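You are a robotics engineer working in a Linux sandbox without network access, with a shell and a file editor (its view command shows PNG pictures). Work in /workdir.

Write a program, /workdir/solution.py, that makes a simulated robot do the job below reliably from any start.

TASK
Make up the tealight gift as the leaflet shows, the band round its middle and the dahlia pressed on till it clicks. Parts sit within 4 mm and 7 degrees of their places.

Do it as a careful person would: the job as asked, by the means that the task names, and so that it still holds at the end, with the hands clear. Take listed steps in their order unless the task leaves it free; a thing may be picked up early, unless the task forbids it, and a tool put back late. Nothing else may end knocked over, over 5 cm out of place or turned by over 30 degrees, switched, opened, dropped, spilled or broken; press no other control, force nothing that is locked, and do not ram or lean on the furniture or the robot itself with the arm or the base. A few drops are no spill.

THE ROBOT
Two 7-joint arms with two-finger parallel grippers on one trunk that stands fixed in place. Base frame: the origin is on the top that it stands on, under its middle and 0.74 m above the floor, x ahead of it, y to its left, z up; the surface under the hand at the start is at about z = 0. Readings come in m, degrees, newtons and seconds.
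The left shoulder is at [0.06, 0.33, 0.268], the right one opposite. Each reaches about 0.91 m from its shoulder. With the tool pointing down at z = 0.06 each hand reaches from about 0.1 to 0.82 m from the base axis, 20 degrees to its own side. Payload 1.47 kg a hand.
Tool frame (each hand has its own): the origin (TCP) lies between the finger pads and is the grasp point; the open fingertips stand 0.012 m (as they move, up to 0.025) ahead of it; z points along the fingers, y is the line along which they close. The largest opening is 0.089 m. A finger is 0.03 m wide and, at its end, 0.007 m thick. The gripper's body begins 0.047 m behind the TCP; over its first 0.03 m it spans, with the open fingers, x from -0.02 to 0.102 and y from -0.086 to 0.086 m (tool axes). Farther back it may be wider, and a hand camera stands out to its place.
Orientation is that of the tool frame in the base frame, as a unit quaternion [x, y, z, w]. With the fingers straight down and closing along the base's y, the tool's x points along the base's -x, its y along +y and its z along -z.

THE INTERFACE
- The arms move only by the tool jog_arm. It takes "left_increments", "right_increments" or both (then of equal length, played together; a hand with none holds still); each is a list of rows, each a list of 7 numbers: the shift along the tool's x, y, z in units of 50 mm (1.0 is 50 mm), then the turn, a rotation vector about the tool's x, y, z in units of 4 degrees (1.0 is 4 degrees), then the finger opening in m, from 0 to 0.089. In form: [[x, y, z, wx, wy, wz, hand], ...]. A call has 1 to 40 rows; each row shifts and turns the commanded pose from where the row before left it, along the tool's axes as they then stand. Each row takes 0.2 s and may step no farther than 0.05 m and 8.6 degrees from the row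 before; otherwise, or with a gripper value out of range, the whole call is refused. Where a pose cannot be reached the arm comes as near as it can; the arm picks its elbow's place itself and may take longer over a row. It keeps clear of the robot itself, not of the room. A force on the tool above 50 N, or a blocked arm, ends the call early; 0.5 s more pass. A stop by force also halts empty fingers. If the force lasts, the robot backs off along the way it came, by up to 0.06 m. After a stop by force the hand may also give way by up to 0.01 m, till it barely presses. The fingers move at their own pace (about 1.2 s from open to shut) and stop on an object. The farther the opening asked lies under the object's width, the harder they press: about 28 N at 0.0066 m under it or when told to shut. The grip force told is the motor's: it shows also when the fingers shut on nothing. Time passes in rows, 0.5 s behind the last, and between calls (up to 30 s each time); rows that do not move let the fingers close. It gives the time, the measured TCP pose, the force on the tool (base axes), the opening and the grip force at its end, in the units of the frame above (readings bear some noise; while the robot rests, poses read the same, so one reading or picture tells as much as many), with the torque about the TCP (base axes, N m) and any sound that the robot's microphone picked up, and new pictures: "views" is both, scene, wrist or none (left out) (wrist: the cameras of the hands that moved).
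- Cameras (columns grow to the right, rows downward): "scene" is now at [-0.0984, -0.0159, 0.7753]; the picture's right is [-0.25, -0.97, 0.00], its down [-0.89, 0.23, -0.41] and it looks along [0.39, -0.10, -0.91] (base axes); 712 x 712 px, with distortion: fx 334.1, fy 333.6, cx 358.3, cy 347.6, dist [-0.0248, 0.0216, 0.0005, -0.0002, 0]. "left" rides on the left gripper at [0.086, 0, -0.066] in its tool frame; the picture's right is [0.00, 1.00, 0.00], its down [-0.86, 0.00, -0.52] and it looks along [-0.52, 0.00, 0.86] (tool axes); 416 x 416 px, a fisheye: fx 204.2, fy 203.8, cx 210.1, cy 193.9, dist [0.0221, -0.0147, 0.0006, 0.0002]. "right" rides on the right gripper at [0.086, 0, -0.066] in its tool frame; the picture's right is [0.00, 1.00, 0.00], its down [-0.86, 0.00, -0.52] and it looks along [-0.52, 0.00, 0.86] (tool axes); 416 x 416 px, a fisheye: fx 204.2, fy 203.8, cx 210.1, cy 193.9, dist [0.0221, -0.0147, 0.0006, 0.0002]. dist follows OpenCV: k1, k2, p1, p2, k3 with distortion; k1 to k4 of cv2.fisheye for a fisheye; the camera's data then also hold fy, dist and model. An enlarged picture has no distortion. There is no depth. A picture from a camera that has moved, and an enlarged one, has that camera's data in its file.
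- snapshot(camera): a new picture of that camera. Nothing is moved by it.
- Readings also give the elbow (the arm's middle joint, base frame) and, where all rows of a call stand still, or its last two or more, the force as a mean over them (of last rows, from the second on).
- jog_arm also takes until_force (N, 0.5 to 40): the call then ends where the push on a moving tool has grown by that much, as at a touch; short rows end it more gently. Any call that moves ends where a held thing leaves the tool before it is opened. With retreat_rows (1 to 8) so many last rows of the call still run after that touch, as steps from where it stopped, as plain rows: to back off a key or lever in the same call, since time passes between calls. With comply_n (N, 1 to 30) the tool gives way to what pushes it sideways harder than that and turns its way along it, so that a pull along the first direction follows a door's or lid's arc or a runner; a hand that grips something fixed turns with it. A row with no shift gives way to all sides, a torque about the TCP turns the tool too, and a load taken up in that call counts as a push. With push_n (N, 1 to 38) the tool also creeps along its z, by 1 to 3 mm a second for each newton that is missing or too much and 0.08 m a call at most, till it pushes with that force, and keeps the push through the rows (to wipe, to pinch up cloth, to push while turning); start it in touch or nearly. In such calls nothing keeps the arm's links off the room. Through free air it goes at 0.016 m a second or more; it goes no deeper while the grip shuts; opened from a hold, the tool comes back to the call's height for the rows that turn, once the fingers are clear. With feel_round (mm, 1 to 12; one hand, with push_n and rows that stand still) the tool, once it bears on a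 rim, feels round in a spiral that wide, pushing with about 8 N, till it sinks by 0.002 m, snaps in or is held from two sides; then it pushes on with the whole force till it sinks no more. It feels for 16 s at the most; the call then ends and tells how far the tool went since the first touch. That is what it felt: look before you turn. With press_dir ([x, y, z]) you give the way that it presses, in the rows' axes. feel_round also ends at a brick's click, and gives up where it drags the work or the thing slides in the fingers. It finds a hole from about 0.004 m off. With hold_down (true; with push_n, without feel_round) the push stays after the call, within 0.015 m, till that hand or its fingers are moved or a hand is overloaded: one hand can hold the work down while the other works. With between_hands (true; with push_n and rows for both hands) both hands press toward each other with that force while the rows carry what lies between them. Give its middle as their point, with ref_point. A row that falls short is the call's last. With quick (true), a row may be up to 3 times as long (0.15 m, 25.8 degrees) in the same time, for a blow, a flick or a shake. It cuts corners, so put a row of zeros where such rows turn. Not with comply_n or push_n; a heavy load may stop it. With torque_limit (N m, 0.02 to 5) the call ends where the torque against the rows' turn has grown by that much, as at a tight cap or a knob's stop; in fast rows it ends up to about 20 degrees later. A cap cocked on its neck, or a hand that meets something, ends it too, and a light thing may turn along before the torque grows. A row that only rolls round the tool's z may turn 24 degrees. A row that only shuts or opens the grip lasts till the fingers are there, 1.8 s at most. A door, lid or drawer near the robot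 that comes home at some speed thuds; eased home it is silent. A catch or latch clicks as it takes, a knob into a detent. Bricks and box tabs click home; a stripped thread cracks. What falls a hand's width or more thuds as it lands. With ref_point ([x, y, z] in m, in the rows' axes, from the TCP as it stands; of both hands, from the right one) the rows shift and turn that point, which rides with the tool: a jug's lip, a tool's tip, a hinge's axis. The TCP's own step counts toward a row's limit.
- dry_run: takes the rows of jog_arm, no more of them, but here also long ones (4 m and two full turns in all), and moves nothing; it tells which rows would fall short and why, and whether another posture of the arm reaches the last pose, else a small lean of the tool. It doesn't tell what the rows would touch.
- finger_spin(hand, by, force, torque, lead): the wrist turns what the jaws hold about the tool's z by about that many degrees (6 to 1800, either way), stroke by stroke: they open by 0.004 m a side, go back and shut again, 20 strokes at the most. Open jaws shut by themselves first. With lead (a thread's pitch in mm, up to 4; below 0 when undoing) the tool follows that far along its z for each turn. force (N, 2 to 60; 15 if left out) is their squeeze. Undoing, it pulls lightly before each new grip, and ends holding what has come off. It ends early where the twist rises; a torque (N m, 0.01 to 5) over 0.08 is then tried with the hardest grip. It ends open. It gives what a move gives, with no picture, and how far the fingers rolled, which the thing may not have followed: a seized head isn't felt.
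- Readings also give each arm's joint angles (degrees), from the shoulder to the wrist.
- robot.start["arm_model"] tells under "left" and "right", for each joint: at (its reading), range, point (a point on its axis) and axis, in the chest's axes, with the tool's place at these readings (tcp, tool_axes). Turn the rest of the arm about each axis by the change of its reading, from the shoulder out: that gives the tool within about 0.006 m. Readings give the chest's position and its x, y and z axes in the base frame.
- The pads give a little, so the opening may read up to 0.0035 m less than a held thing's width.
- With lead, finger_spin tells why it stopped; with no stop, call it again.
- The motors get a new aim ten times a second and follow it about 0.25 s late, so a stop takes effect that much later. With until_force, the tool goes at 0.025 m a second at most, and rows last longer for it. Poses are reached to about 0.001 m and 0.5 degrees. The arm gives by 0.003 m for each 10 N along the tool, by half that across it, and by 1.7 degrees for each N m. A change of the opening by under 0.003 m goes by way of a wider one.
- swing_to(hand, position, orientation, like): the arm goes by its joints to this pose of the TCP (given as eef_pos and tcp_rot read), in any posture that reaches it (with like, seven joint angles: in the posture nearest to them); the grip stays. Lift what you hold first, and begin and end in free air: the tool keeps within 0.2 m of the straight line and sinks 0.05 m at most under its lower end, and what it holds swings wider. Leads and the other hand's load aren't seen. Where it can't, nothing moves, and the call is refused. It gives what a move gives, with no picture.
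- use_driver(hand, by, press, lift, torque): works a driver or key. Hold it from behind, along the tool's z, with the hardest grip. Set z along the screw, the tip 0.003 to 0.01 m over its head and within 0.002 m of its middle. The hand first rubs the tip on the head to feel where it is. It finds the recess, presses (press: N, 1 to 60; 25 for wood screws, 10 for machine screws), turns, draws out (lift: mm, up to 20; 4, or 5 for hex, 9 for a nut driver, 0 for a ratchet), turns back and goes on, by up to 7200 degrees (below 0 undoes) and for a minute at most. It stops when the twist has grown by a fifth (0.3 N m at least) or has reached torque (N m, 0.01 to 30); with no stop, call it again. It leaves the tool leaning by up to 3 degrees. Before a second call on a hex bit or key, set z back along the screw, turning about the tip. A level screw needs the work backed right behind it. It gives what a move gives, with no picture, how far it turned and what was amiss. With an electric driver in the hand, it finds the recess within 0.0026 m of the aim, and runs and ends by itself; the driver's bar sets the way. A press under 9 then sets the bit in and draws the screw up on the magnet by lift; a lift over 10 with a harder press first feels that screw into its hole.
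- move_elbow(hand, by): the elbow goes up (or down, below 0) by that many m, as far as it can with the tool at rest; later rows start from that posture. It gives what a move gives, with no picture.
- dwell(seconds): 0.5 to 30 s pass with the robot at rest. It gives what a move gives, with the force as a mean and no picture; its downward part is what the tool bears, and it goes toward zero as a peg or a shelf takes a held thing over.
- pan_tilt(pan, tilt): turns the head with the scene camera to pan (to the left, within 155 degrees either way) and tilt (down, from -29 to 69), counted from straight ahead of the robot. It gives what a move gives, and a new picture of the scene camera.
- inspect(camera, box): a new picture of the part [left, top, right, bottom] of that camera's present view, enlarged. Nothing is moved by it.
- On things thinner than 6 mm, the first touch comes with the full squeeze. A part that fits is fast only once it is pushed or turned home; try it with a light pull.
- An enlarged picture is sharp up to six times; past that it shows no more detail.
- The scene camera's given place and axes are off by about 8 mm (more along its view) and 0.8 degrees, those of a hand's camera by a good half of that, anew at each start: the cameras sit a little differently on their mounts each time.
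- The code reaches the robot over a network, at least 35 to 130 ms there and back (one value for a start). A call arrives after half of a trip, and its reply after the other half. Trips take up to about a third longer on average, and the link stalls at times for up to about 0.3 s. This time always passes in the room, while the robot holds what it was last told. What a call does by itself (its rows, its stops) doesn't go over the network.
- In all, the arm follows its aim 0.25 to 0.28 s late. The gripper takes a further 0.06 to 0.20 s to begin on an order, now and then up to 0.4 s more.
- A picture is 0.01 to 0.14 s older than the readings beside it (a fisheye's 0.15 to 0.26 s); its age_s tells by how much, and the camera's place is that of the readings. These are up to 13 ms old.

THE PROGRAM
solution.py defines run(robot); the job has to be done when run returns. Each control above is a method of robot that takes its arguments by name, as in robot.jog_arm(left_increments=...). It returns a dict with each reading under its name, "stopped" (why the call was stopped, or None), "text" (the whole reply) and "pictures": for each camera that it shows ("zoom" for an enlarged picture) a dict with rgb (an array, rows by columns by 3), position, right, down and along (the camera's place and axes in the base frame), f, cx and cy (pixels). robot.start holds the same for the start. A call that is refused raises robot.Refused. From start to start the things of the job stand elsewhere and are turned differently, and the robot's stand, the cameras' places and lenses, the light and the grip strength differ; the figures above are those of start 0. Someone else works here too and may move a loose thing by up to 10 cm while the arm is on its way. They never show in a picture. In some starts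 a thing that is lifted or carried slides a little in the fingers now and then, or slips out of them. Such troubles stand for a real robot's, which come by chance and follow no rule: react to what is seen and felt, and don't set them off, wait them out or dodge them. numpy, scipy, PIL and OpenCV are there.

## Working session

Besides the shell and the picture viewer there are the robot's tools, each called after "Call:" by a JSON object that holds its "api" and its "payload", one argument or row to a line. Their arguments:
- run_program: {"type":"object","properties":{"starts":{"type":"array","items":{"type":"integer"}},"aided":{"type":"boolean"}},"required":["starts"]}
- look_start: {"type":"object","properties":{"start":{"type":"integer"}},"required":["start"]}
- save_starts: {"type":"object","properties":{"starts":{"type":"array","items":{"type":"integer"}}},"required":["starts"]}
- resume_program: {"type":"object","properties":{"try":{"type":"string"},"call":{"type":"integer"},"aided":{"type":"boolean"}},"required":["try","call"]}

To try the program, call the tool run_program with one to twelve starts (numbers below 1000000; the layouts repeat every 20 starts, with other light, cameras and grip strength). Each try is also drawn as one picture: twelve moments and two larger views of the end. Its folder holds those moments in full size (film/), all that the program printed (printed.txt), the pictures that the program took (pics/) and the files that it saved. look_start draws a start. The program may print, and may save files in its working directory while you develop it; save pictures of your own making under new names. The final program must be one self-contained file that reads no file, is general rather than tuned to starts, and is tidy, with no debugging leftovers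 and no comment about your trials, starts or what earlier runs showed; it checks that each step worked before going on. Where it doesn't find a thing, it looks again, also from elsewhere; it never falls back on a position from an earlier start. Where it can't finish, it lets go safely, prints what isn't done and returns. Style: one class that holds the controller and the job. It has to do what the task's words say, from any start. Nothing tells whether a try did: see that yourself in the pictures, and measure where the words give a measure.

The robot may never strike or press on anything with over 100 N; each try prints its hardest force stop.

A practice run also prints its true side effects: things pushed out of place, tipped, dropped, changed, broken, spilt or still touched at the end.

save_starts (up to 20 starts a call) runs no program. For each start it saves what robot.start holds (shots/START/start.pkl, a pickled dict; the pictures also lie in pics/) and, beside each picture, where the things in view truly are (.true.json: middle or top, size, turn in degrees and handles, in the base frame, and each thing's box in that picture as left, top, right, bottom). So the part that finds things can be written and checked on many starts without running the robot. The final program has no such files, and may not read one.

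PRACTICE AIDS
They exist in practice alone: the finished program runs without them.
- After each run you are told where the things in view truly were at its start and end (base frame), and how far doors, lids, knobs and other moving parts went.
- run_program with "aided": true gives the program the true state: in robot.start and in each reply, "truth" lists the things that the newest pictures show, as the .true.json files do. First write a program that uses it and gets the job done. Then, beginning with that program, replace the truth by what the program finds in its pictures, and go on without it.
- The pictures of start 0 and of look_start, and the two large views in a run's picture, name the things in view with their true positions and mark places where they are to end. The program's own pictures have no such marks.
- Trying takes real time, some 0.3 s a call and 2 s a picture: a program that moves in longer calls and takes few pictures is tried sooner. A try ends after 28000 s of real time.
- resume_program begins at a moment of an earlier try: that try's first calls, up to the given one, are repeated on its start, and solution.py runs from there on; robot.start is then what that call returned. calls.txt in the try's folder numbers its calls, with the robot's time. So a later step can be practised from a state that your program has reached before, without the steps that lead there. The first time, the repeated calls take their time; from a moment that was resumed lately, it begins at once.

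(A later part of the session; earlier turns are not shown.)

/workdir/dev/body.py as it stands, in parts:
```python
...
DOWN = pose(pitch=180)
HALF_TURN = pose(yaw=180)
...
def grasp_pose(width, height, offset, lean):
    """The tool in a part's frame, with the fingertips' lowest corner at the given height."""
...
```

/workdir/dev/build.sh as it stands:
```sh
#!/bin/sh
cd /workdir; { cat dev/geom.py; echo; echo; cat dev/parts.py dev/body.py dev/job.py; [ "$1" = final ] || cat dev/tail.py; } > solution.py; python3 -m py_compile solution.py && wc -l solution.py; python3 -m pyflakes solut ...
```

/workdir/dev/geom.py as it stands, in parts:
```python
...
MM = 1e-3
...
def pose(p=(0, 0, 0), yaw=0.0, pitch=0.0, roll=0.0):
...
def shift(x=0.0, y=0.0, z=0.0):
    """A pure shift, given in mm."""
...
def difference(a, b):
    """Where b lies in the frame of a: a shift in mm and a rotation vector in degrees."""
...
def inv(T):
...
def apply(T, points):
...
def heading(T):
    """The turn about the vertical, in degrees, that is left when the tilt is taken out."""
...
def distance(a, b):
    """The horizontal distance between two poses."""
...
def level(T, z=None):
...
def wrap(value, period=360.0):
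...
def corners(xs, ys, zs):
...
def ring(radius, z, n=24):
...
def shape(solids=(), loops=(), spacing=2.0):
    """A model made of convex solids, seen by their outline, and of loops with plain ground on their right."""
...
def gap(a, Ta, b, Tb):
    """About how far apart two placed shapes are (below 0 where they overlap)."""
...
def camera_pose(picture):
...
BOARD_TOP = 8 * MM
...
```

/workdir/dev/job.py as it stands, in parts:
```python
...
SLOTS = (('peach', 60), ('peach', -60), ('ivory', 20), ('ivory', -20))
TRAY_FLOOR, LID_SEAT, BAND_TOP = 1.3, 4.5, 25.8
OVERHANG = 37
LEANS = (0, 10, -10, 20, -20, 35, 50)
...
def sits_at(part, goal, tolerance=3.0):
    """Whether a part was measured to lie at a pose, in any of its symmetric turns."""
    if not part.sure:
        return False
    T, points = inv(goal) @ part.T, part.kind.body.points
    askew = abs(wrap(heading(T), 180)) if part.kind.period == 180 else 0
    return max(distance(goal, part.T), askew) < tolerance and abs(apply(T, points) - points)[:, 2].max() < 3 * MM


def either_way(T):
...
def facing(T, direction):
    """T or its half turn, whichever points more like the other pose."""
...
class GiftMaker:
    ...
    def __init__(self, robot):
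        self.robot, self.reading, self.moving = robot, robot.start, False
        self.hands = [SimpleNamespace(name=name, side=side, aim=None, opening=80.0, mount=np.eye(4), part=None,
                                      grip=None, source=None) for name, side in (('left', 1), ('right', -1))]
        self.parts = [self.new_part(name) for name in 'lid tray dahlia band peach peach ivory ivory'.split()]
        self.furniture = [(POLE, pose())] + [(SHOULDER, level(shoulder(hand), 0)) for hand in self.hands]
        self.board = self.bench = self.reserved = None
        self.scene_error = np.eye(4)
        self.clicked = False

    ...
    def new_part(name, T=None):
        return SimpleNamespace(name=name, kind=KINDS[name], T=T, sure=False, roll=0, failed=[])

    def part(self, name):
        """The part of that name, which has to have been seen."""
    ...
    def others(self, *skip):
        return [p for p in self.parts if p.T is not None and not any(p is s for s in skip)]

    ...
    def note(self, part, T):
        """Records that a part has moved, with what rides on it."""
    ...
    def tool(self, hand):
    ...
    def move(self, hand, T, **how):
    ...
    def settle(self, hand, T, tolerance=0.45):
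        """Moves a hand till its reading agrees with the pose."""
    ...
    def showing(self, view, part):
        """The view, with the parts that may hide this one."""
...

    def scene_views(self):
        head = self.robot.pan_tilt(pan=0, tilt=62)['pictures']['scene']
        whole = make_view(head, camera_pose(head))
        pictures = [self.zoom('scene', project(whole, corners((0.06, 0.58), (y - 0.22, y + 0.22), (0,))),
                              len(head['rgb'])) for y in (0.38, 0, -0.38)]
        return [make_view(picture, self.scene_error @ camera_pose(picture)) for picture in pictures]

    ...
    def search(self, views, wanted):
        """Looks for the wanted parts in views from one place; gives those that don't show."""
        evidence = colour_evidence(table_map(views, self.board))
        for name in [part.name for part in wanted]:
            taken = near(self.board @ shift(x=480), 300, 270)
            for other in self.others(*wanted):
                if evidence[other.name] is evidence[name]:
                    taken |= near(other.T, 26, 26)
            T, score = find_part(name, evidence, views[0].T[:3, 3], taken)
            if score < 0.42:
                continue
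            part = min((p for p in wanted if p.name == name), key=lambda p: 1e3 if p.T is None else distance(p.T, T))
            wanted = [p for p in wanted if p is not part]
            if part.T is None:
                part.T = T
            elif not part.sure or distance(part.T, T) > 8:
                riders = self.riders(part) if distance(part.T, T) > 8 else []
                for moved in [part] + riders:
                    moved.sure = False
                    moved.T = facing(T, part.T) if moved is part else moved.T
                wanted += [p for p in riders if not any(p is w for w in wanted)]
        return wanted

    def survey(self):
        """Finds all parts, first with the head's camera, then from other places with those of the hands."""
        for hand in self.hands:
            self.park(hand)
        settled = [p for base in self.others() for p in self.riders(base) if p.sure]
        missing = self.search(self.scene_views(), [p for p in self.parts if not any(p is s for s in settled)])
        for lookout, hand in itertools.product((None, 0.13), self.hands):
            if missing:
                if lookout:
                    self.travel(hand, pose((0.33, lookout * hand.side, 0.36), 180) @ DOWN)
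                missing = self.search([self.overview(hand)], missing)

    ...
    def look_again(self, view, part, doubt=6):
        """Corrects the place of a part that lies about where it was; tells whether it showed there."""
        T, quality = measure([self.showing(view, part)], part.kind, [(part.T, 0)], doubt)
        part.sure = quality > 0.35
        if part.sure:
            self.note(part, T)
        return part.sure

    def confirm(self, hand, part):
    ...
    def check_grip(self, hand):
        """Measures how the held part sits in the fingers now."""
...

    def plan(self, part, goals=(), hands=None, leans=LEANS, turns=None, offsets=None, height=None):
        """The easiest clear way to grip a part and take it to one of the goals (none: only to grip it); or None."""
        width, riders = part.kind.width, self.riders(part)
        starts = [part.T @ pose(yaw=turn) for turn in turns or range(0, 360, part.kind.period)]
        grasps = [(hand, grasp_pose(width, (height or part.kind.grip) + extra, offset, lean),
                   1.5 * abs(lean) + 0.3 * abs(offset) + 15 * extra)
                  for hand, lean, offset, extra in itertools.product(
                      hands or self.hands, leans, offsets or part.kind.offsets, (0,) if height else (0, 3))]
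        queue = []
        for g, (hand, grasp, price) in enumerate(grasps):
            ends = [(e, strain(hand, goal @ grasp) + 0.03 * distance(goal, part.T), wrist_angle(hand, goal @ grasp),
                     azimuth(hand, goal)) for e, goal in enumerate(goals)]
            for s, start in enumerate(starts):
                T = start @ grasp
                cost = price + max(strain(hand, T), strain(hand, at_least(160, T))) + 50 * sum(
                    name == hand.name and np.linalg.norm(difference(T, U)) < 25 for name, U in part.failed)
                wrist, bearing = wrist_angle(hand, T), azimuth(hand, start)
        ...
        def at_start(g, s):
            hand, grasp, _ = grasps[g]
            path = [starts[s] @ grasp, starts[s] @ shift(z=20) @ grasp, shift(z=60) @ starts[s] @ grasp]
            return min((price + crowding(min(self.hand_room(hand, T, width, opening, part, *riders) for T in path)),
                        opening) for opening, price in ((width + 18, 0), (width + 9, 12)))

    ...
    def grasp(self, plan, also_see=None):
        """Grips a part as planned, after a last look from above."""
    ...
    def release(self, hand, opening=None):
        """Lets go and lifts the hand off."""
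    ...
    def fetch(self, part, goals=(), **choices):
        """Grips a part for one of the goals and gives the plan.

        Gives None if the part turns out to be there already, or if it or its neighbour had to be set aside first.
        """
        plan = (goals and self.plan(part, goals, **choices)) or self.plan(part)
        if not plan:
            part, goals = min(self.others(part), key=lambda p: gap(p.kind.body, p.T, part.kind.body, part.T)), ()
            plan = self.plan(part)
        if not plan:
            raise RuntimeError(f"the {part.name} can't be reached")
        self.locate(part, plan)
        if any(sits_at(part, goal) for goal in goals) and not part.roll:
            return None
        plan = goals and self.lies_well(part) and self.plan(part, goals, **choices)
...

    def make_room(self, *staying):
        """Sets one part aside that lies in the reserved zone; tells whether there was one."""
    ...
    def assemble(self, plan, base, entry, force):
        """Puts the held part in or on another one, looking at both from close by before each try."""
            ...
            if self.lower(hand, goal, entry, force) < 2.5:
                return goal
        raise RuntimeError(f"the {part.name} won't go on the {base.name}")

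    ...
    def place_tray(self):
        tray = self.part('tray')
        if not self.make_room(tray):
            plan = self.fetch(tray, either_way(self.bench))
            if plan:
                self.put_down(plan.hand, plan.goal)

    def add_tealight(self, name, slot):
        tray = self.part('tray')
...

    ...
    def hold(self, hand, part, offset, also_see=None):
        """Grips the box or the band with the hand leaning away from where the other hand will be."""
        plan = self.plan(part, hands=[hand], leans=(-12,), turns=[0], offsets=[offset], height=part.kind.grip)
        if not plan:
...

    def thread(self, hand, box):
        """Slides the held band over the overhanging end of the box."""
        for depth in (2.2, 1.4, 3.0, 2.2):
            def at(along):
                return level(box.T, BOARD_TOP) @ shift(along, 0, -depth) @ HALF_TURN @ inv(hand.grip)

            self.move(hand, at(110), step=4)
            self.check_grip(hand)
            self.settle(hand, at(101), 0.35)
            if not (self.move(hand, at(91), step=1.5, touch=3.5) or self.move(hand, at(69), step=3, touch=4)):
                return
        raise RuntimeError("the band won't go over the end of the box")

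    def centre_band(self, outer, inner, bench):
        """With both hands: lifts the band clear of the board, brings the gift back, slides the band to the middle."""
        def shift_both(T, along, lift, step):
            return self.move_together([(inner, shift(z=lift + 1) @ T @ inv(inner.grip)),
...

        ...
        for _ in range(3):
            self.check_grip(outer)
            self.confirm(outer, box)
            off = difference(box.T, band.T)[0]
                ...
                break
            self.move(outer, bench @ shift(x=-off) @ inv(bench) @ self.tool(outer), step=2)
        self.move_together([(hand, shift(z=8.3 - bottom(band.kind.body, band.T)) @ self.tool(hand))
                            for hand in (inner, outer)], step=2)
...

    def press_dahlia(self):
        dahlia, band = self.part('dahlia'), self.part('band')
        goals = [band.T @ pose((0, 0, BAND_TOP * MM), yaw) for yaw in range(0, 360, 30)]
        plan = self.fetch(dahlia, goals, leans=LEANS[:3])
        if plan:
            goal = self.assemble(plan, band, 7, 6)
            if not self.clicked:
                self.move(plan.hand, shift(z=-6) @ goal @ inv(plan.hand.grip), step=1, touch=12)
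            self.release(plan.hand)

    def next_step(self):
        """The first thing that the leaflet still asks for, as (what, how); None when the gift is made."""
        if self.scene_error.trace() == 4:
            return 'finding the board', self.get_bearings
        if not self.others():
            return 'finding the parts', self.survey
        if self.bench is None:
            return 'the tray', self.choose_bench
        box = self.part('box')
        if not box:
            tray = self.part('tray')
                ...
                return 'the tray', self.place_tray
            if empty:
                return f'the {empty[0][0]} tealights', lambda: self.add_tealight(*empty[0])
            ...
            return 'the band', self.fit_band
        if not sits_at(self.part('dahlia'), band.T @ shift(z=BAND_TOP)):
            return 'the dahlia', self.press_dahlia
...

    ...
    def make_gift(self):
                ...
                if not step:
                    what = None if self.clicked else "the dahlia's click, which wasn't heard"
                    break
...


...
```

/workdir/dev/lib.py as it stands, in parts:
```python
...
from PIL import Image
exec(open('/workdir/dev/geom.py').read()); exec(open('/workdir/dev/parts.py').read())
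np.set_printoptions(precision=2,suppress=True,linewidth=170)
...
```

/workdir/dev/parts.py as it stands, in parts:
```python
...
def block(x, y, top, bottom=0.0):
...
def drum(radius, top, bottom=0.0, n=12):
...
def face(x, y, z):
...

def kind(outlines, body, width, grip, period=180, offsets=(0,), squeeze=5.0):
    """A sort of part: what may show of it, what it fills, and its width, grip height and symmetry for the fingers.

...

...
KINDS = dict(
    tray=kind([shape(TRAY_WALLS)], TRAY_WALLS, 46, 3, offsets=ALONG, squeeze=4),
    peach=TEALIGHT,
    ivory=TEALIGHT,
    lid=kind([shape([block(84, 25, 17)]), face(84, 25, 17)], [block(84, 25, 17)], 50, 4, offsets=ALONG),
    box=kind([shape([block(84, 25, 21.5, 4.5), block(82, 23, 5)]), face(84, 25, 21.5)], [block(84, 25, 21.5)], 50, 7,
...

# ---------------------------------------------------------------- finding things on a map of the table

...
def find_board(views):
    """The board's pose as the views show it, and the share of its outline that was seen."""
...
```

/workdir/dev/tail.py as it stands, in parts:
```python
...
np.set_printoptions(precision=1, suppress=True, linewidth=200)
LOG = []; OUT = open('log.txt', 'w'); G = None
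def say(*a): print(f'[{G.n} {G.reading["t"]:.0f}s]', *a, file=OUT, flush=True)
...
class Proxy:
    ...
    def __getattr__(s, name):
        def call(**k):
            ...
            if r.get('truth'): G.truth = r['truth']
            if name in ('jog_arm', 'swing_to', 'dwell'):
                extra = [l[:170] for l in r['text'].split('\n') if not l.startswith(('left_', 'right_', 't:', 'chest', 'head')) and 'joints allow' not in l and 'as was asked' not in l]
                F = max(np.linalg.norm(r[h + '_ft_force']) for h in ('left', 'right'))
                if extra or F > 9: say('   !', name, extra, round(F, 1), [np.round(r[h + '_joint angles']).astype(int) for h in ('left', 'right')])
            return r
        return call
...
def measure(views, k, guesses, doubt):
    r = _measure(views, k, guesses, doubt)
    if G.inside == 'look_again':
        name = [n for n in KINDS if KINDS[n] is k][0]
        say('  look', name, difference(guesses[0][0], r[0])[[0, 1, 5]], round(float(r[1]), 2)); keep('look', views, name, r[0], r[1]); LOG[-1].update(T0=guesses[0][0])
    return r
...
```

```bash
cd /workdir; python3 - <<'EOF'
j=open('dev/job.py').read()
def rep(a,b):
    global j
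    assert j.count(a)==1,(j.count(a),a); j=j.replace(a,b)
rep("= 1.3, 4.5, 25.8","= 2.0, 4.5, 25.8")
rep('''        T, quality = measure([self.showing(view, part)], part.kind, [(part.T, 0)], doubt)
        part.sure = quality > 0.35
        if part.sure:
            self.note(part, T)
        return part.sure
''','''        T, quality = max((measure([self.showing(view, part)], part.kind, [(part.T, 0)], d) for d in (1.5, doubt)),
                         key=lambda found: found[1])
        part.sure = quality > 0.38
        if part.sure:
            self.note(part, T)
            for hand in self.hands:
                if hand.part is part:
                    hand.grip = inv(self.tool(hand)) @ T
        return part.sure
''')
a=j.index("    def thread("); b=j.index("    def centre_band")
j=j[:a]+'''    def thread(self, hand, box):
        """Slides the held band over the overhanging end of the box."""
        def at(along, depth):
            return level(box.T, BOARD_TOP) @ shift(along, 0, -depth) @ HALF_TURN @ inv(hand.grip)

        self.move(hand, at(110, 2.2), step=4)
        for depth in (2.2, 1.4, 3.0, 2.2):
            self.settle(hand, at(101, depth), 0.35)
            if not (self.move(hand, at(91, depth), step=1.2, touch=3) or self.move(hand, at(69, depth), step=3, touch=4)):
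                return
            self.move(hand, at(104, depth), step=3)
            self.confirm(hand, box)
        self.move(hand, at(112, 8), step=2, touch=2)
        raise RuntimeError("the band won't go over the end of the box")

'''+j[b:]
rep('''            self.check_grip(outer)
''','')
rep('''1.5 * abs(lean) + 0.3 * abs(offset) + 15 * extra)''','''1.5 * abs(lean) + 0.3 * abs(offset) + 15 * extra + 0.03 * distance(self.tool(hand), part.T))''')
open('dev/job.py','w').write(j)
t=open('dev/tail.py').read()
t=t.replace("OUT = open('log.txt', 'w');","OUT = open('log.txt', 'w'); TR = open('trace.txt', 'w');")
t=t.replace("""            if name in ('jog_arm', 'swing_to', 'dwell'):
""","""            if name in ('jog_arm', 'swing_to', 'dwell'):
                for h in ('left', 'right'):
                    if h + '_increments' in k or k.get('hand') == h:
                        print(G.n, name, h[0], len(k.get(h + '_increments', [])), np.array(r[h + '_eef_pos']) * 1e3, Rotation.from_matrix(Rotation.from_quat(r[h + '_tcp_rot']).as_matrix() @ DOWN[:3, :3]).as_euler('ZYX', degrees=True), 'F', r[h + '_ft_force'], 'g', round(r[h + '_finger_gap'] * 1e3, 1), r[h + '_gripper_force'], np.round(r[h + '_joint angles']).astype(int), 'STOP' * bool(r['stopped']), file=TR, flush=True)
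""")
t=t.replace("""    if G.inside == 'look_again':
        name = [n for n in KINDS if KINDS[n] is k][0]
        say('  look', name, difference(guesses[0][0], r[0])[[0, 1, 5]], round(float(r[1]), 2)); keep""","""    if G.inside == 'look_again' and doubt < 2: G.first = r
    elif G.inside == 'look_again':
        name = [n for n in KINDS if KINDS[n] is k][0]; r = max(G.first, r, key=lambda f: f[1])
        say('  look', name, difference(guesses[0][0], r[0])[[0, 1, 5]], round(float(r[1]), 2)); keep""")
open('dev/tail.py','w').write(t)
EOF
dev/build.sh
```

```text
1531 solution.py
```

Call:
{"api": "run_program", "payload": {
  "starts": [20,14]
}}

```text
start 20: the program ran to its end; ended at 666 s after 517 calls; force stops 0; side effects: none; picture: runs/024_start20/film.png
truly, at the start (base frame, m): slim card tray middle [0.215, -0.205, 0.018], turned -20.0 degrees; peach tealight middle [0.214, 0.212, 0.017], turned 100.0 degrees; ivory tealight middle [0.374, 0.253, 0.017], turned 179.0 degrees; ivory tealight middle [0.212, 0.042, 0.017], turned -32.0 degrees; peach tealight middle [0.456, 0.17, 0.017], turned 54.0 degrees; slim flowered lid middle [0.477, -0.251, 0.016], turned 97.0 degrees; ribbon band middle [0.342, -0.306, 0.023], turned 168.0 degrees; paper dahlia middle [0.282, -0.378, 0.016], turned 177.0 degrees; leaflet middle [0.634, -0.1, 0.133], turned -90.0 degrees; black project board middle [0.361, -0.1, 0.004], turned -90.0 degrees
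truly, at the end (base frame, m): slim card tray middle [0.421, 0.001, 0.02], turned -91.0 degrees; peach tealight middle [0.42, -0.059, 0.02], turned -170.0 degrees; ivory tealight middle [0.42, -0.021, 0.02], turned 179.0 degrees; ivory tealight middle [0.421, 0.019, 0.02], turned -33.0 degrees; peach tealight middle [0.422, 0.059, 0.02], turned 55.0 degrees; slim flowered lid middle [0.421, 0.001, 0.023], turned 89.0 degrees; ribbon band middle [0.421, 0.001, 0.023], turned 91.0 degrees; paper dahlia middle [0.282, -0.378, 0.016], turned 177.0 degrees
Trouble with the band: the band can't be reached.
Trouble with the band: the band can't be reached.
Trouble with the band: the band can't be reached.
Trouble with the band: the fingers missed the box.
Trouble with the band: the fingers missed the box.
Trouble with the band: the fingers missed the box.
Trouble with the band: the band can't be reached.
Trouble with the band: the fingers missed the box.
Trouble with the band: the band can't be reached.
Trouble with the band: the fingers missed the box.
Trouble with the band: the band can't be reached.
Trouble with the band: the band can't be reached.
Trouble with the band: the band can't be reached.
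Trouble with the band: the band can't be reached.
Trouble with the band: the band can't be reached.
Not done: the band, and whatever follows it on the leaflet.

start 14: the program ran to its end; ended at 509 s after 413 calls; force stops 0; side effects: none; picture: runs/024_start14/film.png
truly, at the start (base frame, m): slim card tray middle [0.307, -0.173, 0.018], turned -114.0 degrees; peach tealight middle [0.345, 0.051, 0.017], turned -85.0 degrees; ivory tealight middle [0.368, 0.263, 0.017], turned 33.0 degrees; ivory tealight middle [0.233, -0.027, 0.017], turned 172.0 degrees; peach tealight middle [0.318, 0.199, 0.017], turned -157.0 degrees; slim flowered lid middle [0.438, -0.123, 0.016], turned -94.0 degrees; ribbon band middle [0.438, -0.347, 0.023], turned 94.0 degrees; paper dahlia middle [0.311, -0.352, 0.016], turned 120.0 degrees; leaflet middle [0.624, -0.114, 0.133], turned -88.0 degrees; black project board middle [0.346, -0.078, 0.004], turned -90.0 degrees
truly, at the end (base frame, m): slim card tray middle [0.327, -0.097, 0.02], turned -89.0 degrees; peach tealight middle [0.327, -0.156, 0.02], turned -84.0 degrees; ivory tealight middle [0.329, -0.078, 0.02], turned 34.0 degrees; ivory tealight middle [0.327, -0.118, 0.02], turned 173.0 degrees; peach tealight middle [0.327, -0.039, 0.02], turned -148.0 degrees; slim flowered lid middle [0.327, -0.097, 0.023], turned -89.0 degrees; ribbon band middle [0.327, -0.097, 0.023], turned 90.0 degrees; paper dahlia middle [0.327, -0.097, 0.042], turned 134.0 degrees
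Trouble with the ivory tealights: the ivory slipped out of the fingers.
The gift is made up.
```

```bash
cd /workdir; grep -v "  found" runs/024_start14/log.txt | awk '/STEP the band/{f=1} f' | head -75 | cut -c1-200; grep -B12 -A12 TROUBLE runs/024_start14/log.txt | cut -c1-200
```

```text
[256 298s] STEP the band
[256 298s]  plan band 2 0.1s r c80 o73 lean20 off1 j7 -99 -> [327.9 372.5   0. ] y-90.0 t0.0
[265 312s]   pose band 2 [ 438.3 -346.9    8. ] y94.1 t0.0 1.0 moved 5.3
[265 312s]  plan band 2 0.1s r c75 o73 lean20 off1 j7 -97 -> [327.9 372.5   0. ] y-90.0 t0.0
[268 315s]   look band [ 0.1  0.1 -0. ] 1.0
[273 321s]  held band gap 54.4 13.2N
[277 334s]  lowered [ 1.   1.2  0.2 -0.3 -0.   0.1]
[279 336s] STEP the band
[279 336s]  plan band 2 0.0s l c26 o73 lean10 off-0 j7 81 -> [327.9 372.5   0. ] y-90.0 t0.0
[288 348s]   pose band 2 [329.5 371.8  -0. ] y-90.0 t0.0 0.99 moved 0.4
[288 348s] STEP the band
[288 348s]  plan box 0 0.0s r c12 o68 lean0 off-0 j7 -49
[297 359s]   pose box 2 [328.3 -97.    8. ] y89.6 t0.0 0.97 moved 0.1
[297 359s] STEP the band
[297 359s]  plan box 0 0.0s r c47 o68 lean12 off-72 j7 121
[302 368s]   look box [-0.1  0.1 -0. ] 0.92
[309 376s]  held box gap 50.2 15.8N
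[313 385s]  plan band 0 0.0s l c26 o73 lean12 off-3 j7 80
[317 390s]   look band [ 0.5 -0.2  0. ] 0.93
[318 390s]   look box [-0.2  0.1 -0.3] 0.96
[322 396s]  held band gap 54.4 12.2N
[338 422s]   look box [ 0.4 -0.3 -0.3] 0.65
[341 424s]   look box [-0. -0.  0.] 0.62
[344 427s]   look box [0.  0.8 0.7] 0.66
[350 434s] STEP the band
[350 434s]  plan band 0 0.0s l c34 o73 lean0 off-0 j7 -32
[360 448s]   pose band 2 [326.  -96.8   8. ] y-90.3 t0.0 0.92 moved 0.8
[360 448s] STEP the band
[360 448s]  plan box 0 0.0s r c13 o68 lean0 off-0 j7 -50
[369 458s]   pose box 2 [326.5 -97.    9.6] y90.8 t0.1 0.88 moved 0.4
[369 458s] STEP the dahlia
[369 458s]  plan dahlia 12 0.1s r c31 o59 lean10 off-1 j7 -36 -> [326.  -96.8  33.8] y-150.3 t0.0
[377 470s]   pose dahlia 2 [ 311.3 -352.     8. ] y-0.3 t0.0 0.9 moved 6.5
[377 470s]  plan dahlia 12 0.1s r c23 o59 lean10 off-1 j7 25 -> [326.  -96.8  33.8] y149.7 t0.0
[382 475s]   look dahlia [-0.1 -0.2 -0.1] 0.87
[389 483s]  held dahlia gap 40.5 12.2N
[393 489s]   grip dahlia [ 0.3  0.1  0.8  0.  -1.3 -0. ] 0.59
[394 489s]   look band [ 0.  -0.   0.1] 0.91
[402 496s]    ! jog_arm ['heard: snap'] 1.2 [array([-22, -36,  -1, 111,   0, 104, -22]), array([ 14,  -1,  23, 149,  15,  36,  56])]
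[402 497s]  lowered [ 0.3 -0.5 -0.3  0.1 -0.   0. ]
[404 500s] STEP the dahlia
[404 500s]  plan dahlia 12 0.3s r c21 o59 lean0 off-0 j7 42 -> [326.  -96.8  33.8] y179.7 t0.0
[411 506s]   pose dahlia 2 [326.2 -97.   33.5] y163.6 t0.0 0.69 moved 0.8
[411 506s] STEP None
[159 189s]  lowered [-0.2  0.7 -0.2 -0.1  0.1 -0.2]
[163 193s]   look tray [-0.2 -0.  -0.2] 0.97
[163 193s]   look peach [-0.2 -0.   0. ] 0.92
[163 193s]   look peach [ 0.2  0.  -0. ] 1.0
[163 193s]   look peach [-1.  -0.2  0. ] 1.0
[163 193s] STEP the ivory tealights
[163 193s]  plan ivory 2 0.1s l c22 o56 lean0 off-0 j7 -77 -> [327.9 -78.9  10. ] y89.8 t0.0
[170 202s]   pose peach 2 [367.5 262.9   8. ] y0.0 t0.0 0.99 moved 4.9
[170 202s]  plan ivory 2 0.0s l c10 o56 lean0 off-0 j7 -78 -> [327.9 -78.9  10. ] y89.8 t0.0
[173 204s]   look peach [-0.4  0.   0. ] 1.0
[178 211s]  held ivory gap 37.0 13.6N
[180 213s]    ! jog_arm ['stopped in row 8 (left hand): the held thing left the tool; the commanded pose is now the measured one'] 1.3 [array([ 14,  -2,  16, 150,   1,  33, -60]), array([-22, -36,  -1
[180 215s] TROUBLE in order the ivory slipped out of the fingers
[187 220s]   found lid [ 438. -132.    8.] y86.0 t0.0 0.58
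[187 220s]   found tray [ 328. -102.    8.] y90.0 t0.0 0.6
[187 220s]   found dahlia [ 314. -358.    8.] y0.0 t0.0 0.61
[187 220s]   found band [ 440. -352.    8.] y96.0 t0.0 0.93
[187 220s]   found ivory [370. 224.   8.] y0.0 t0.0 0.79
[187 220s] missing [] 1.9s
[187 220s] STEP the ivory tealights
[187 220s]  plan ivory 2 0.0s l c16 o56 lean0 off-0 j7 -71 -> [327.9 -78.9  10. ] y89.8 t0.0
[193 230s]   pose peach 2 [369.5 228.6   8. ] y180.0 t0.0 0.94 moved 4.6
[193 230s]  plan ivory 2 0.1s l c9 o56 lean0 off-0 j7 -72 -> [327.9 -78.9  10. ] y89.8 t0.0
[196 232s]   look peach [-0.3 -0.1  0. ] 1.0
[202 239s]  held ivory gap 37.4 13.0N
```

```bash
cd /workdir; cat runs/024_start20/log.txt | awk '/held box/{f=1} f' | head -70 | cut -c1-200
```

```text
[290 369s]  held box gap 50.0 16.4N
[299 380s]  plan band 0 0.0s l c37 o73 lean12 off-3 j7 84
[303 385s]   look band [0.7 0.5 0. ] 0.96
[304 385s]   look box [-1.7 -0.2  0.2] 0.91
[307 391s]  held band gap 54.4 16.5N
[320 413s]   look box [1.4 1.1 0.2] 0.54
[323 415s]   look box [-0.  0. -0.] 0.54
[326 418s]   look box [-0.1  0.2  0.1] 0.53
[332 424s] STEP the band
[332 424s]  plan band 0 0.2s NONE
[332 424s]  plan band 0 0.3s NONE
[340 434s]   found box [328.   6.   8.] y88.0 t0.0 0.48
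[340 434s]   found dahlia [ 286. -382.    8.] y0.0 t0.0 0.63
[340 434s]   found band [334.   2.   8.] y90.0 t0.0 0.82
[340 434s] missing [] 1.6s
[340 434s] STEP the band
[340 434s]  plan band 0 0.2s NONE
[340 434s]  plan band 0 0.4s NONE
[344 434s]   found box [328.   6.   8.] y88.0 t0.0 0.47
[344 434s]   found dahlia [ 286. -382.    8.] y0.0 t0.0 0.63
[344 434s]   found band [334.   2.   8.] y90.0 t0.0 0.82
[344 434s] missing [] 1.6s
[344 434s] STEP the band
[344 434s]  plan band 0 0.2s NONE
[344 434s]  plan band 0 0.3s NONE
[348 434s]   found box [326.   6.   8.] y88.0 t0.0 0.47
[348 434s]   found dahlia [ 286. -382.    8.] y0.0 t0.0 0.63
[348 434s]   found band [334.   2.   8.] y90.0 t0.0 0.82
[348 434s] missing [] 1.6s
[348 434s] STEP the band
[348 434s]  plan band 2 0.3s NONE
[348 434s]  plan band 0 0.3s NONE
[348 434s]  plan box 0 0.1s l c30 o68 lean0 off-50 j7 -37
[355 453s]   pose box 2 [329.3   2.6  10.4] y88.1 t0.3 0.75 moved 4.8
[355 453s]  plan box 12 0.2s l c4 o68 lean0 off-0 j7 -41 -> [422.1  -0.6   8. ] y89.9 t0.0
[358 460s]   look box [ 0.3  0.2 -0. ] 0.77
[365 469s] TROUBLE in grasp the fingers missed the box
[371 472s]   found box [326.   6.   8.] y88.0 t0.0 0.48
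[371 472s]   found dahlia [ 286. -382.    8.] y0.0 t0.0 0.63
[371 472s]   found band [334.   2.   8.] y90.0 t0.0 0.79
[371 472s] missing [] 1.4s
[371 472s] STEP the band
[371 472s]  plan band 2 0.3s NONE
[371 472s]  plan band 0 0.3s NONE
[371 472s]  plan box 0 0.1s l c30 o68 lean0 off-50 j7 -37
[378 483s]   pose box 2 [328.5   2.8  10.1] y87.4 t0.2 0.77 moved 4.1
[378 483s]  plan box 12 0.2s l c12 o68 lean0 off25 j7 -44 -> [422.1  -0.6   8. ] y89.9 t0.0
[381 492s]   look box [0.3 0.1 0. ] 0.85
[388 501s] TROUBLE in grasp the fingers missed the box
[394 505s]   found box [326.   6.   8.] y88.0 t0.0 0.47
[394 505s]   found dahlia [ 286. -382.    8.] y0.0 t0.0 0.63
[394 505s]   found band [334.   2.   8.] y90.0 t0.0 0.81
[394 505s] missing [] 1.6s
[394 505s] STEP the band
[394 505s]  plan band 2 0.3s NONE
[394 505s]  plan band 0 0.3s NONE
[394 505s]  plan box 0 0.1s l c30 o68 lean0 off-50 j7 -37
[401 516s]   pose box 2 [329.    2.8  10.2] y87.3 t0.2 0.75 moved 4.4
[401 516s]  plan box 12 0.2s r c16 o68 lean0 off-0 j7 -36 -> [422.1  -0.6   8. ] y-90.1 t0.0
[407 529s]   look box [ 0.3 -0.1 -0. ] 0.77
[415 539s] TROUBLE in grasp the fingers missed the box
[421 542s]   found box [326.   6.   8.] y88.0 t0.0 0.48
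[421 542s]   found dahlia [ 286. -382.    8.] y0.0 t0.0 0.63
[421 542s]   found band [334.   2.   8.] y90.0 t0.0 0.8
[421 542s] missing [] 1.5s
[421 542s] STEP the band
[421 542s]  plan band 2 0.3s NONE
[421 542s]  plan band 0 0.4s NONE
[421 542s]  plan box 0 0.2s l c30 o68 lean0 off-50 j7 -37
[428 552s]   pose box 2 [328.8   2.8  10.1] y87.1 t0.3 0.76 moved 4.2
```

```bash
cd /workdir; cat > dev/ed.py <<'EOF'
class F:
    def __init__(s,name): s.name='/workdir/dev/'+name; s.t=open(s.name).read()
    def rep(s,a,b):
        assert s.t.count(a)==1,(s.t.count(a),a); s.t=s.t.replace(a,b); s.save()
    def between(s,a,b,new):
        i=s.t.index(a); k=s.t.index(b,i); s.t=s.t[:i]+new+s.t[k:]; s.save()
    def save(s): open(s.name,'w').write(s.t)
g,p,b,j,t=[F(n+'.py') for n in ('geom','parts','body','job','tail')]
EOF
python3 - <<'EOF'
exec(open('dev/ed.py').read())
p.between("def kind(","# ---------------------------------------------------------------- finding things on a map",'''def kind(outlines, body, width, heights, period=180, offsets=(0,), squeeze=5.0):
    """A sort of part: what may show of it, what it fills, its symmetry, and how wide, high and where it is gripped.

    Card is crushed by the full grip, so the fingers are only asked to close to squeeze mm under the width.
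    """
    return SimpleNamespace(outline=outlines[0], outlines=outlines, body=shape(body, spacing=4), width=width,
                           heights=heights, period=period, offsets=offsets, squeeze=squeeze)


# The dahlia's axes pass between two petals, where flat fingers hold it without turning it.
PETALS = np.vstack([apply(pose(yaw=a), [[22.1, -1.6, 7.5], [22.1, 1.6, 7.5], [18.6, 5, 8]]) for a in range(15, 360, 30)])
TRAY_WALLS = [block(82, 23.1, 12)] + [corners((80.3 * s, 81.7 * s), (-22.6, 22.6), (1, 20)) for s in (1, -1)]
WAX = ring(17.8, 16.4)[::-1]
BOARD = shape([block(160, 390, 0, -8)], spacing=6)
ALONG = (0, 25, -25, 50, -50)
TEALIGHT = kind([shape(loops=[ring(19, 17)]), shape(loops=[WAX])], [drum(19, 17)], 37.6, (4, 7, 11.5), period=15)
KINDS = dict(
    tray=kind([shape(TRAY_WALLS)], TRAY_WALLS, 46, (3, 6), offsets=ALONG, squeeze=4),
    peach=TEALIGHT,
    ivory=TEALIGHT,
    lid=kind([shape([block(84, 25, 17)]), face(84, 25, 17)], [block(84, 25, 17)], 50, (4, 7), offsets=ALONG),
    box=kind([shape([block(84, 25, 21.5, 4.5), block(82, 23, 5)]), face(84, 25, 21.5)], [block(84, 25, 21.5)], 50, (7,),
             offsets=ALONG, squeeze=6),
    band=kind([shape([block(13, 27.3, 25.8)], spacing=1.5), face(13, 27.3, 25.8)],
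              [block(13, 27.3, 25.8), drum(2.5, 30, 25.8)], 54.6, (6, 9)),
    dahlia=kind([shape(loops=[PETALS, ring(4.6, 13.2, 12)])], [np.vstack([drum(21, 8), ring(4.3, 16, 12)])], 39.8,
                (2.5, 5), period=30))


''')
j.rep('''    askew = abs(wrap(heading(T), 180)) if part.kind.period == 180 else 0
''','''    askew = 0.6 * abs(wrap(heading(T), 180)) if part.kind.period == 180 else 0
''')
j.rep('''        self.board = self.bench = self.reserved = None
        self.scene_error = np.eye(4)
''','''        self.board = self.bench = self.reserved = self.scene_error = None
''')
j.rep("SimpleNamespace(name=name, kind=KINDS[name], T=T,","SimpleNamespace(identity=object(), name=name, kind=KINDS[name], T=T,")
j.rep("and not any(p is s for s in skip)]","and p not in skip]")
j.rep("def scene_views(self):","def scene_views(self, error):")
j.rep("self.scene_error @ camera_pose(picture)","error @ camera_pose(picture)")
j.rep('''        self.scene_error = np.eye(4)
        seen, quality = find_board(self.scene_views())''','''        seen, quality = find_board(self.scene_views(np.eye(4)))''')
j.rep("if self.scene_error.trace() == 4:","if self.scene_error is None:")
j.between('''            wanted = [p for p in wanted if p is not part]''','''        return wanted''','''            wanted = [p for p in wanted if p is not part]
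            if part.T is None:
                part.T = T
            elif not part.sure or distance(part.T, T) > 10:
                for moved in [part] + self.riders(part):
                    moved.sure = False
                self.note(part, facing(T, part.T))
''')
j.rep("self.search(self.scene_views(), [p for p in self.parts if not any(p is s for s in settled)])","self.search(self.scene_views(self.scene_error), [p for p in self.parts if p not in settled])")
j.between("    def plan(self","        queue = []",'''    def plan(self, part, goals=(), hands=None, leans=LEANS, turns=None, offsets=None, heights=None):
        """The easiest clear way to grip a part and take it to one of the goals (none: only to grip it); or None."""
        width, riders, heights = part.kind.width, self.riders(part), heights or part.kind.heights
        inside = [p for p in self.others() if p.name == 'box' and part in self.riders(p)]
        starts = [part.T @ pose(yaw=turn) for turn in turns or range(0, 360, part.kind.period)]
        grasps = [(hand, grasp_pose(width, height, offset, lean), 1.5 * abs(lean) + 0.3 * abs(offset)
                   + 15 * (height - heights[0]) + 0.03 * distance(self.tool(hand), part.T))
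                  for hand, lean, offset, height in itertools.product(
                      hands or self.hands, leans, offsets or part.kind.offsets, heights)]
''')
j.rep("opening, part, *riders) for T in path","opening, part, *inside) for T in path")
j.rep('''            part, goals = min(self.others(part), key=lambda p: gap(p.kind.body, p.T, part.kind.body, part.T)), ()
            plan = self.plan(part)
        if not plan:
            raise RuntimeError(f"the {part.name} can't be reached")
''','''            neighbour = min(self.others(part), key=lambda p: gap(p.kind.body, p.T, part.kind.body, part.T))
            plan = neighbour.name != 'box' and self.plan(neighbour)
            if not plan:
                raise RuntimeError(f"the {part.name} can't be reached")
            part, goals = neighbour, ()
''')
j.rep("if not self.make_room(tray):","if not self.make_room(tray, *self.riders(tray)):")
j.between("    def add_tealight(","        if plan:\n            self.assemble(plan, tray, 20",'''    def filled_slots(self):
        tray = self.part('tray')
        return {slot: p for name, slot in SLOTS for p in self.others()
                if p.name == name and sits_at(p, tray.T @ shift(slot, 0, TRAY_FLOOR))}

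    def add_tealight(self, name, slot):
        tray, filled = self.part('tray'), self.filled_slots()
        beside = [difference(tray.T, filled[x].T)[0] if x in filled else x for x in (slot - 40, slot + 40)]
        goal = tray.T @ shift(np.clip(np.mean(beside), slot - 1.5, slot + 1.5), 0, TRAY_FLOOR)
        loose = self.others(tray, *filled.values())
        light = min((p for p in loose if p.name == name), key=lambda p: distance(p.T, goal), default=None)
        if not light:
            raise RuntimeError(f'one {name} tealight is nowhere to be seen')
        for other in loose:
            if other is not light and gap(other.kind.body, other.T, light.kind.body, goal) < -1:
                return self.fetch(other)
        plan = self.fetch(light, either_way(goal), leans=(0,), heights=(11,))
''')
j.rep(", offsets=[offset], height=part.kind.grip)",", offsets=[offset])")
j.rep('''            self.move(outer, bench @ shift(x=-off) @ inv(bench) @ self.tool(outer), step=2)
''','''            self.settle(outer, bench @ shift(x=-off) @ inv(bench) @ self.tool(outer), 0.6)
''')
j.between("    def press_dahlia(","    def next_step",'''    def press_dahlia(self):
        dahlia, band = self.part('dahlia'), self.part('band')
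        goals = [band.T @ pose((0, 0, BAND_TOP * MM), yaw) for yaw in range(15, 360, 30)]
        if sits_at(dahlia, goals[0]):
            plan = self.plan(dahlia, leans=(0,))
            if not plan:
                raise RuntimeError("the dahlia can't be reached")
            self.grasp(plan)
        else:
            plan = self.fetch(dahlia, goals, leans=LEANS[:3])
            if not plan:
                return
            self.assemble(plan, band, 7, 6)
        if not self.clicked:
            self.move(plan.hand, shift(z=-6) @ self.tool(plan.hand), step=1, touch=10)
        self.release(plan.hand)
        if not self.clicked:
            raise RuntimeError("the dahlia didn't click")

''')
j.between("            tray = self.part('tray')\n            empty =","            if empty:",'''            if not sits_at(self.part('tray'), self.bench, 6):
                return 'the tray', self.place_tray
            empty = [(name, slot) for name, slot in SLOTS if slot not in self.filled_slots()]
''')
j.rep("if not sits_at(self.part('dahlia'), band.T @ shift(z=BAND_TOP)):","if not (self.clicked and sits_at(self.part('dahlia'), band.T @ shift(z=BAND_TOP))):")
j.rep('''what = None if self.clicked else "the dahlia's click, which wasn't heard"''',"what = None")
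j.rep("                    return goal\n","                    return\n") if False else None
j.rep("                return goal\n","                return\n")
EOF
dev/build.sh; grep -n "\.grip\b" dev/parts.py; cat > dev/res.py <<'EOF'
"""summarise run folders: python3 dev/res.py 025"""
import sys,glob,re
for d in sorted(glob.glob(f'/workdir/runs/{sys.argv[1]}_*'),key=lambda d:int(d.split('start')[1])):
    try: L=open(d+'/log.txt').read().splitlines()
    except OSError: L=[]
    print(d.split('/')[-1],L[-1][:60] if L else '', '| steps',sum('STEP' in l for l in L))
    for l in L:
        if 'TROUBLE' in l or 'Error' in l or ('   ! ' in l and 'snap' not in l): print('    ',l[:int(sys.argv[2]) if len(sys.argv)>2 else 150])
EOF
```

```text
1537 solution.py
```

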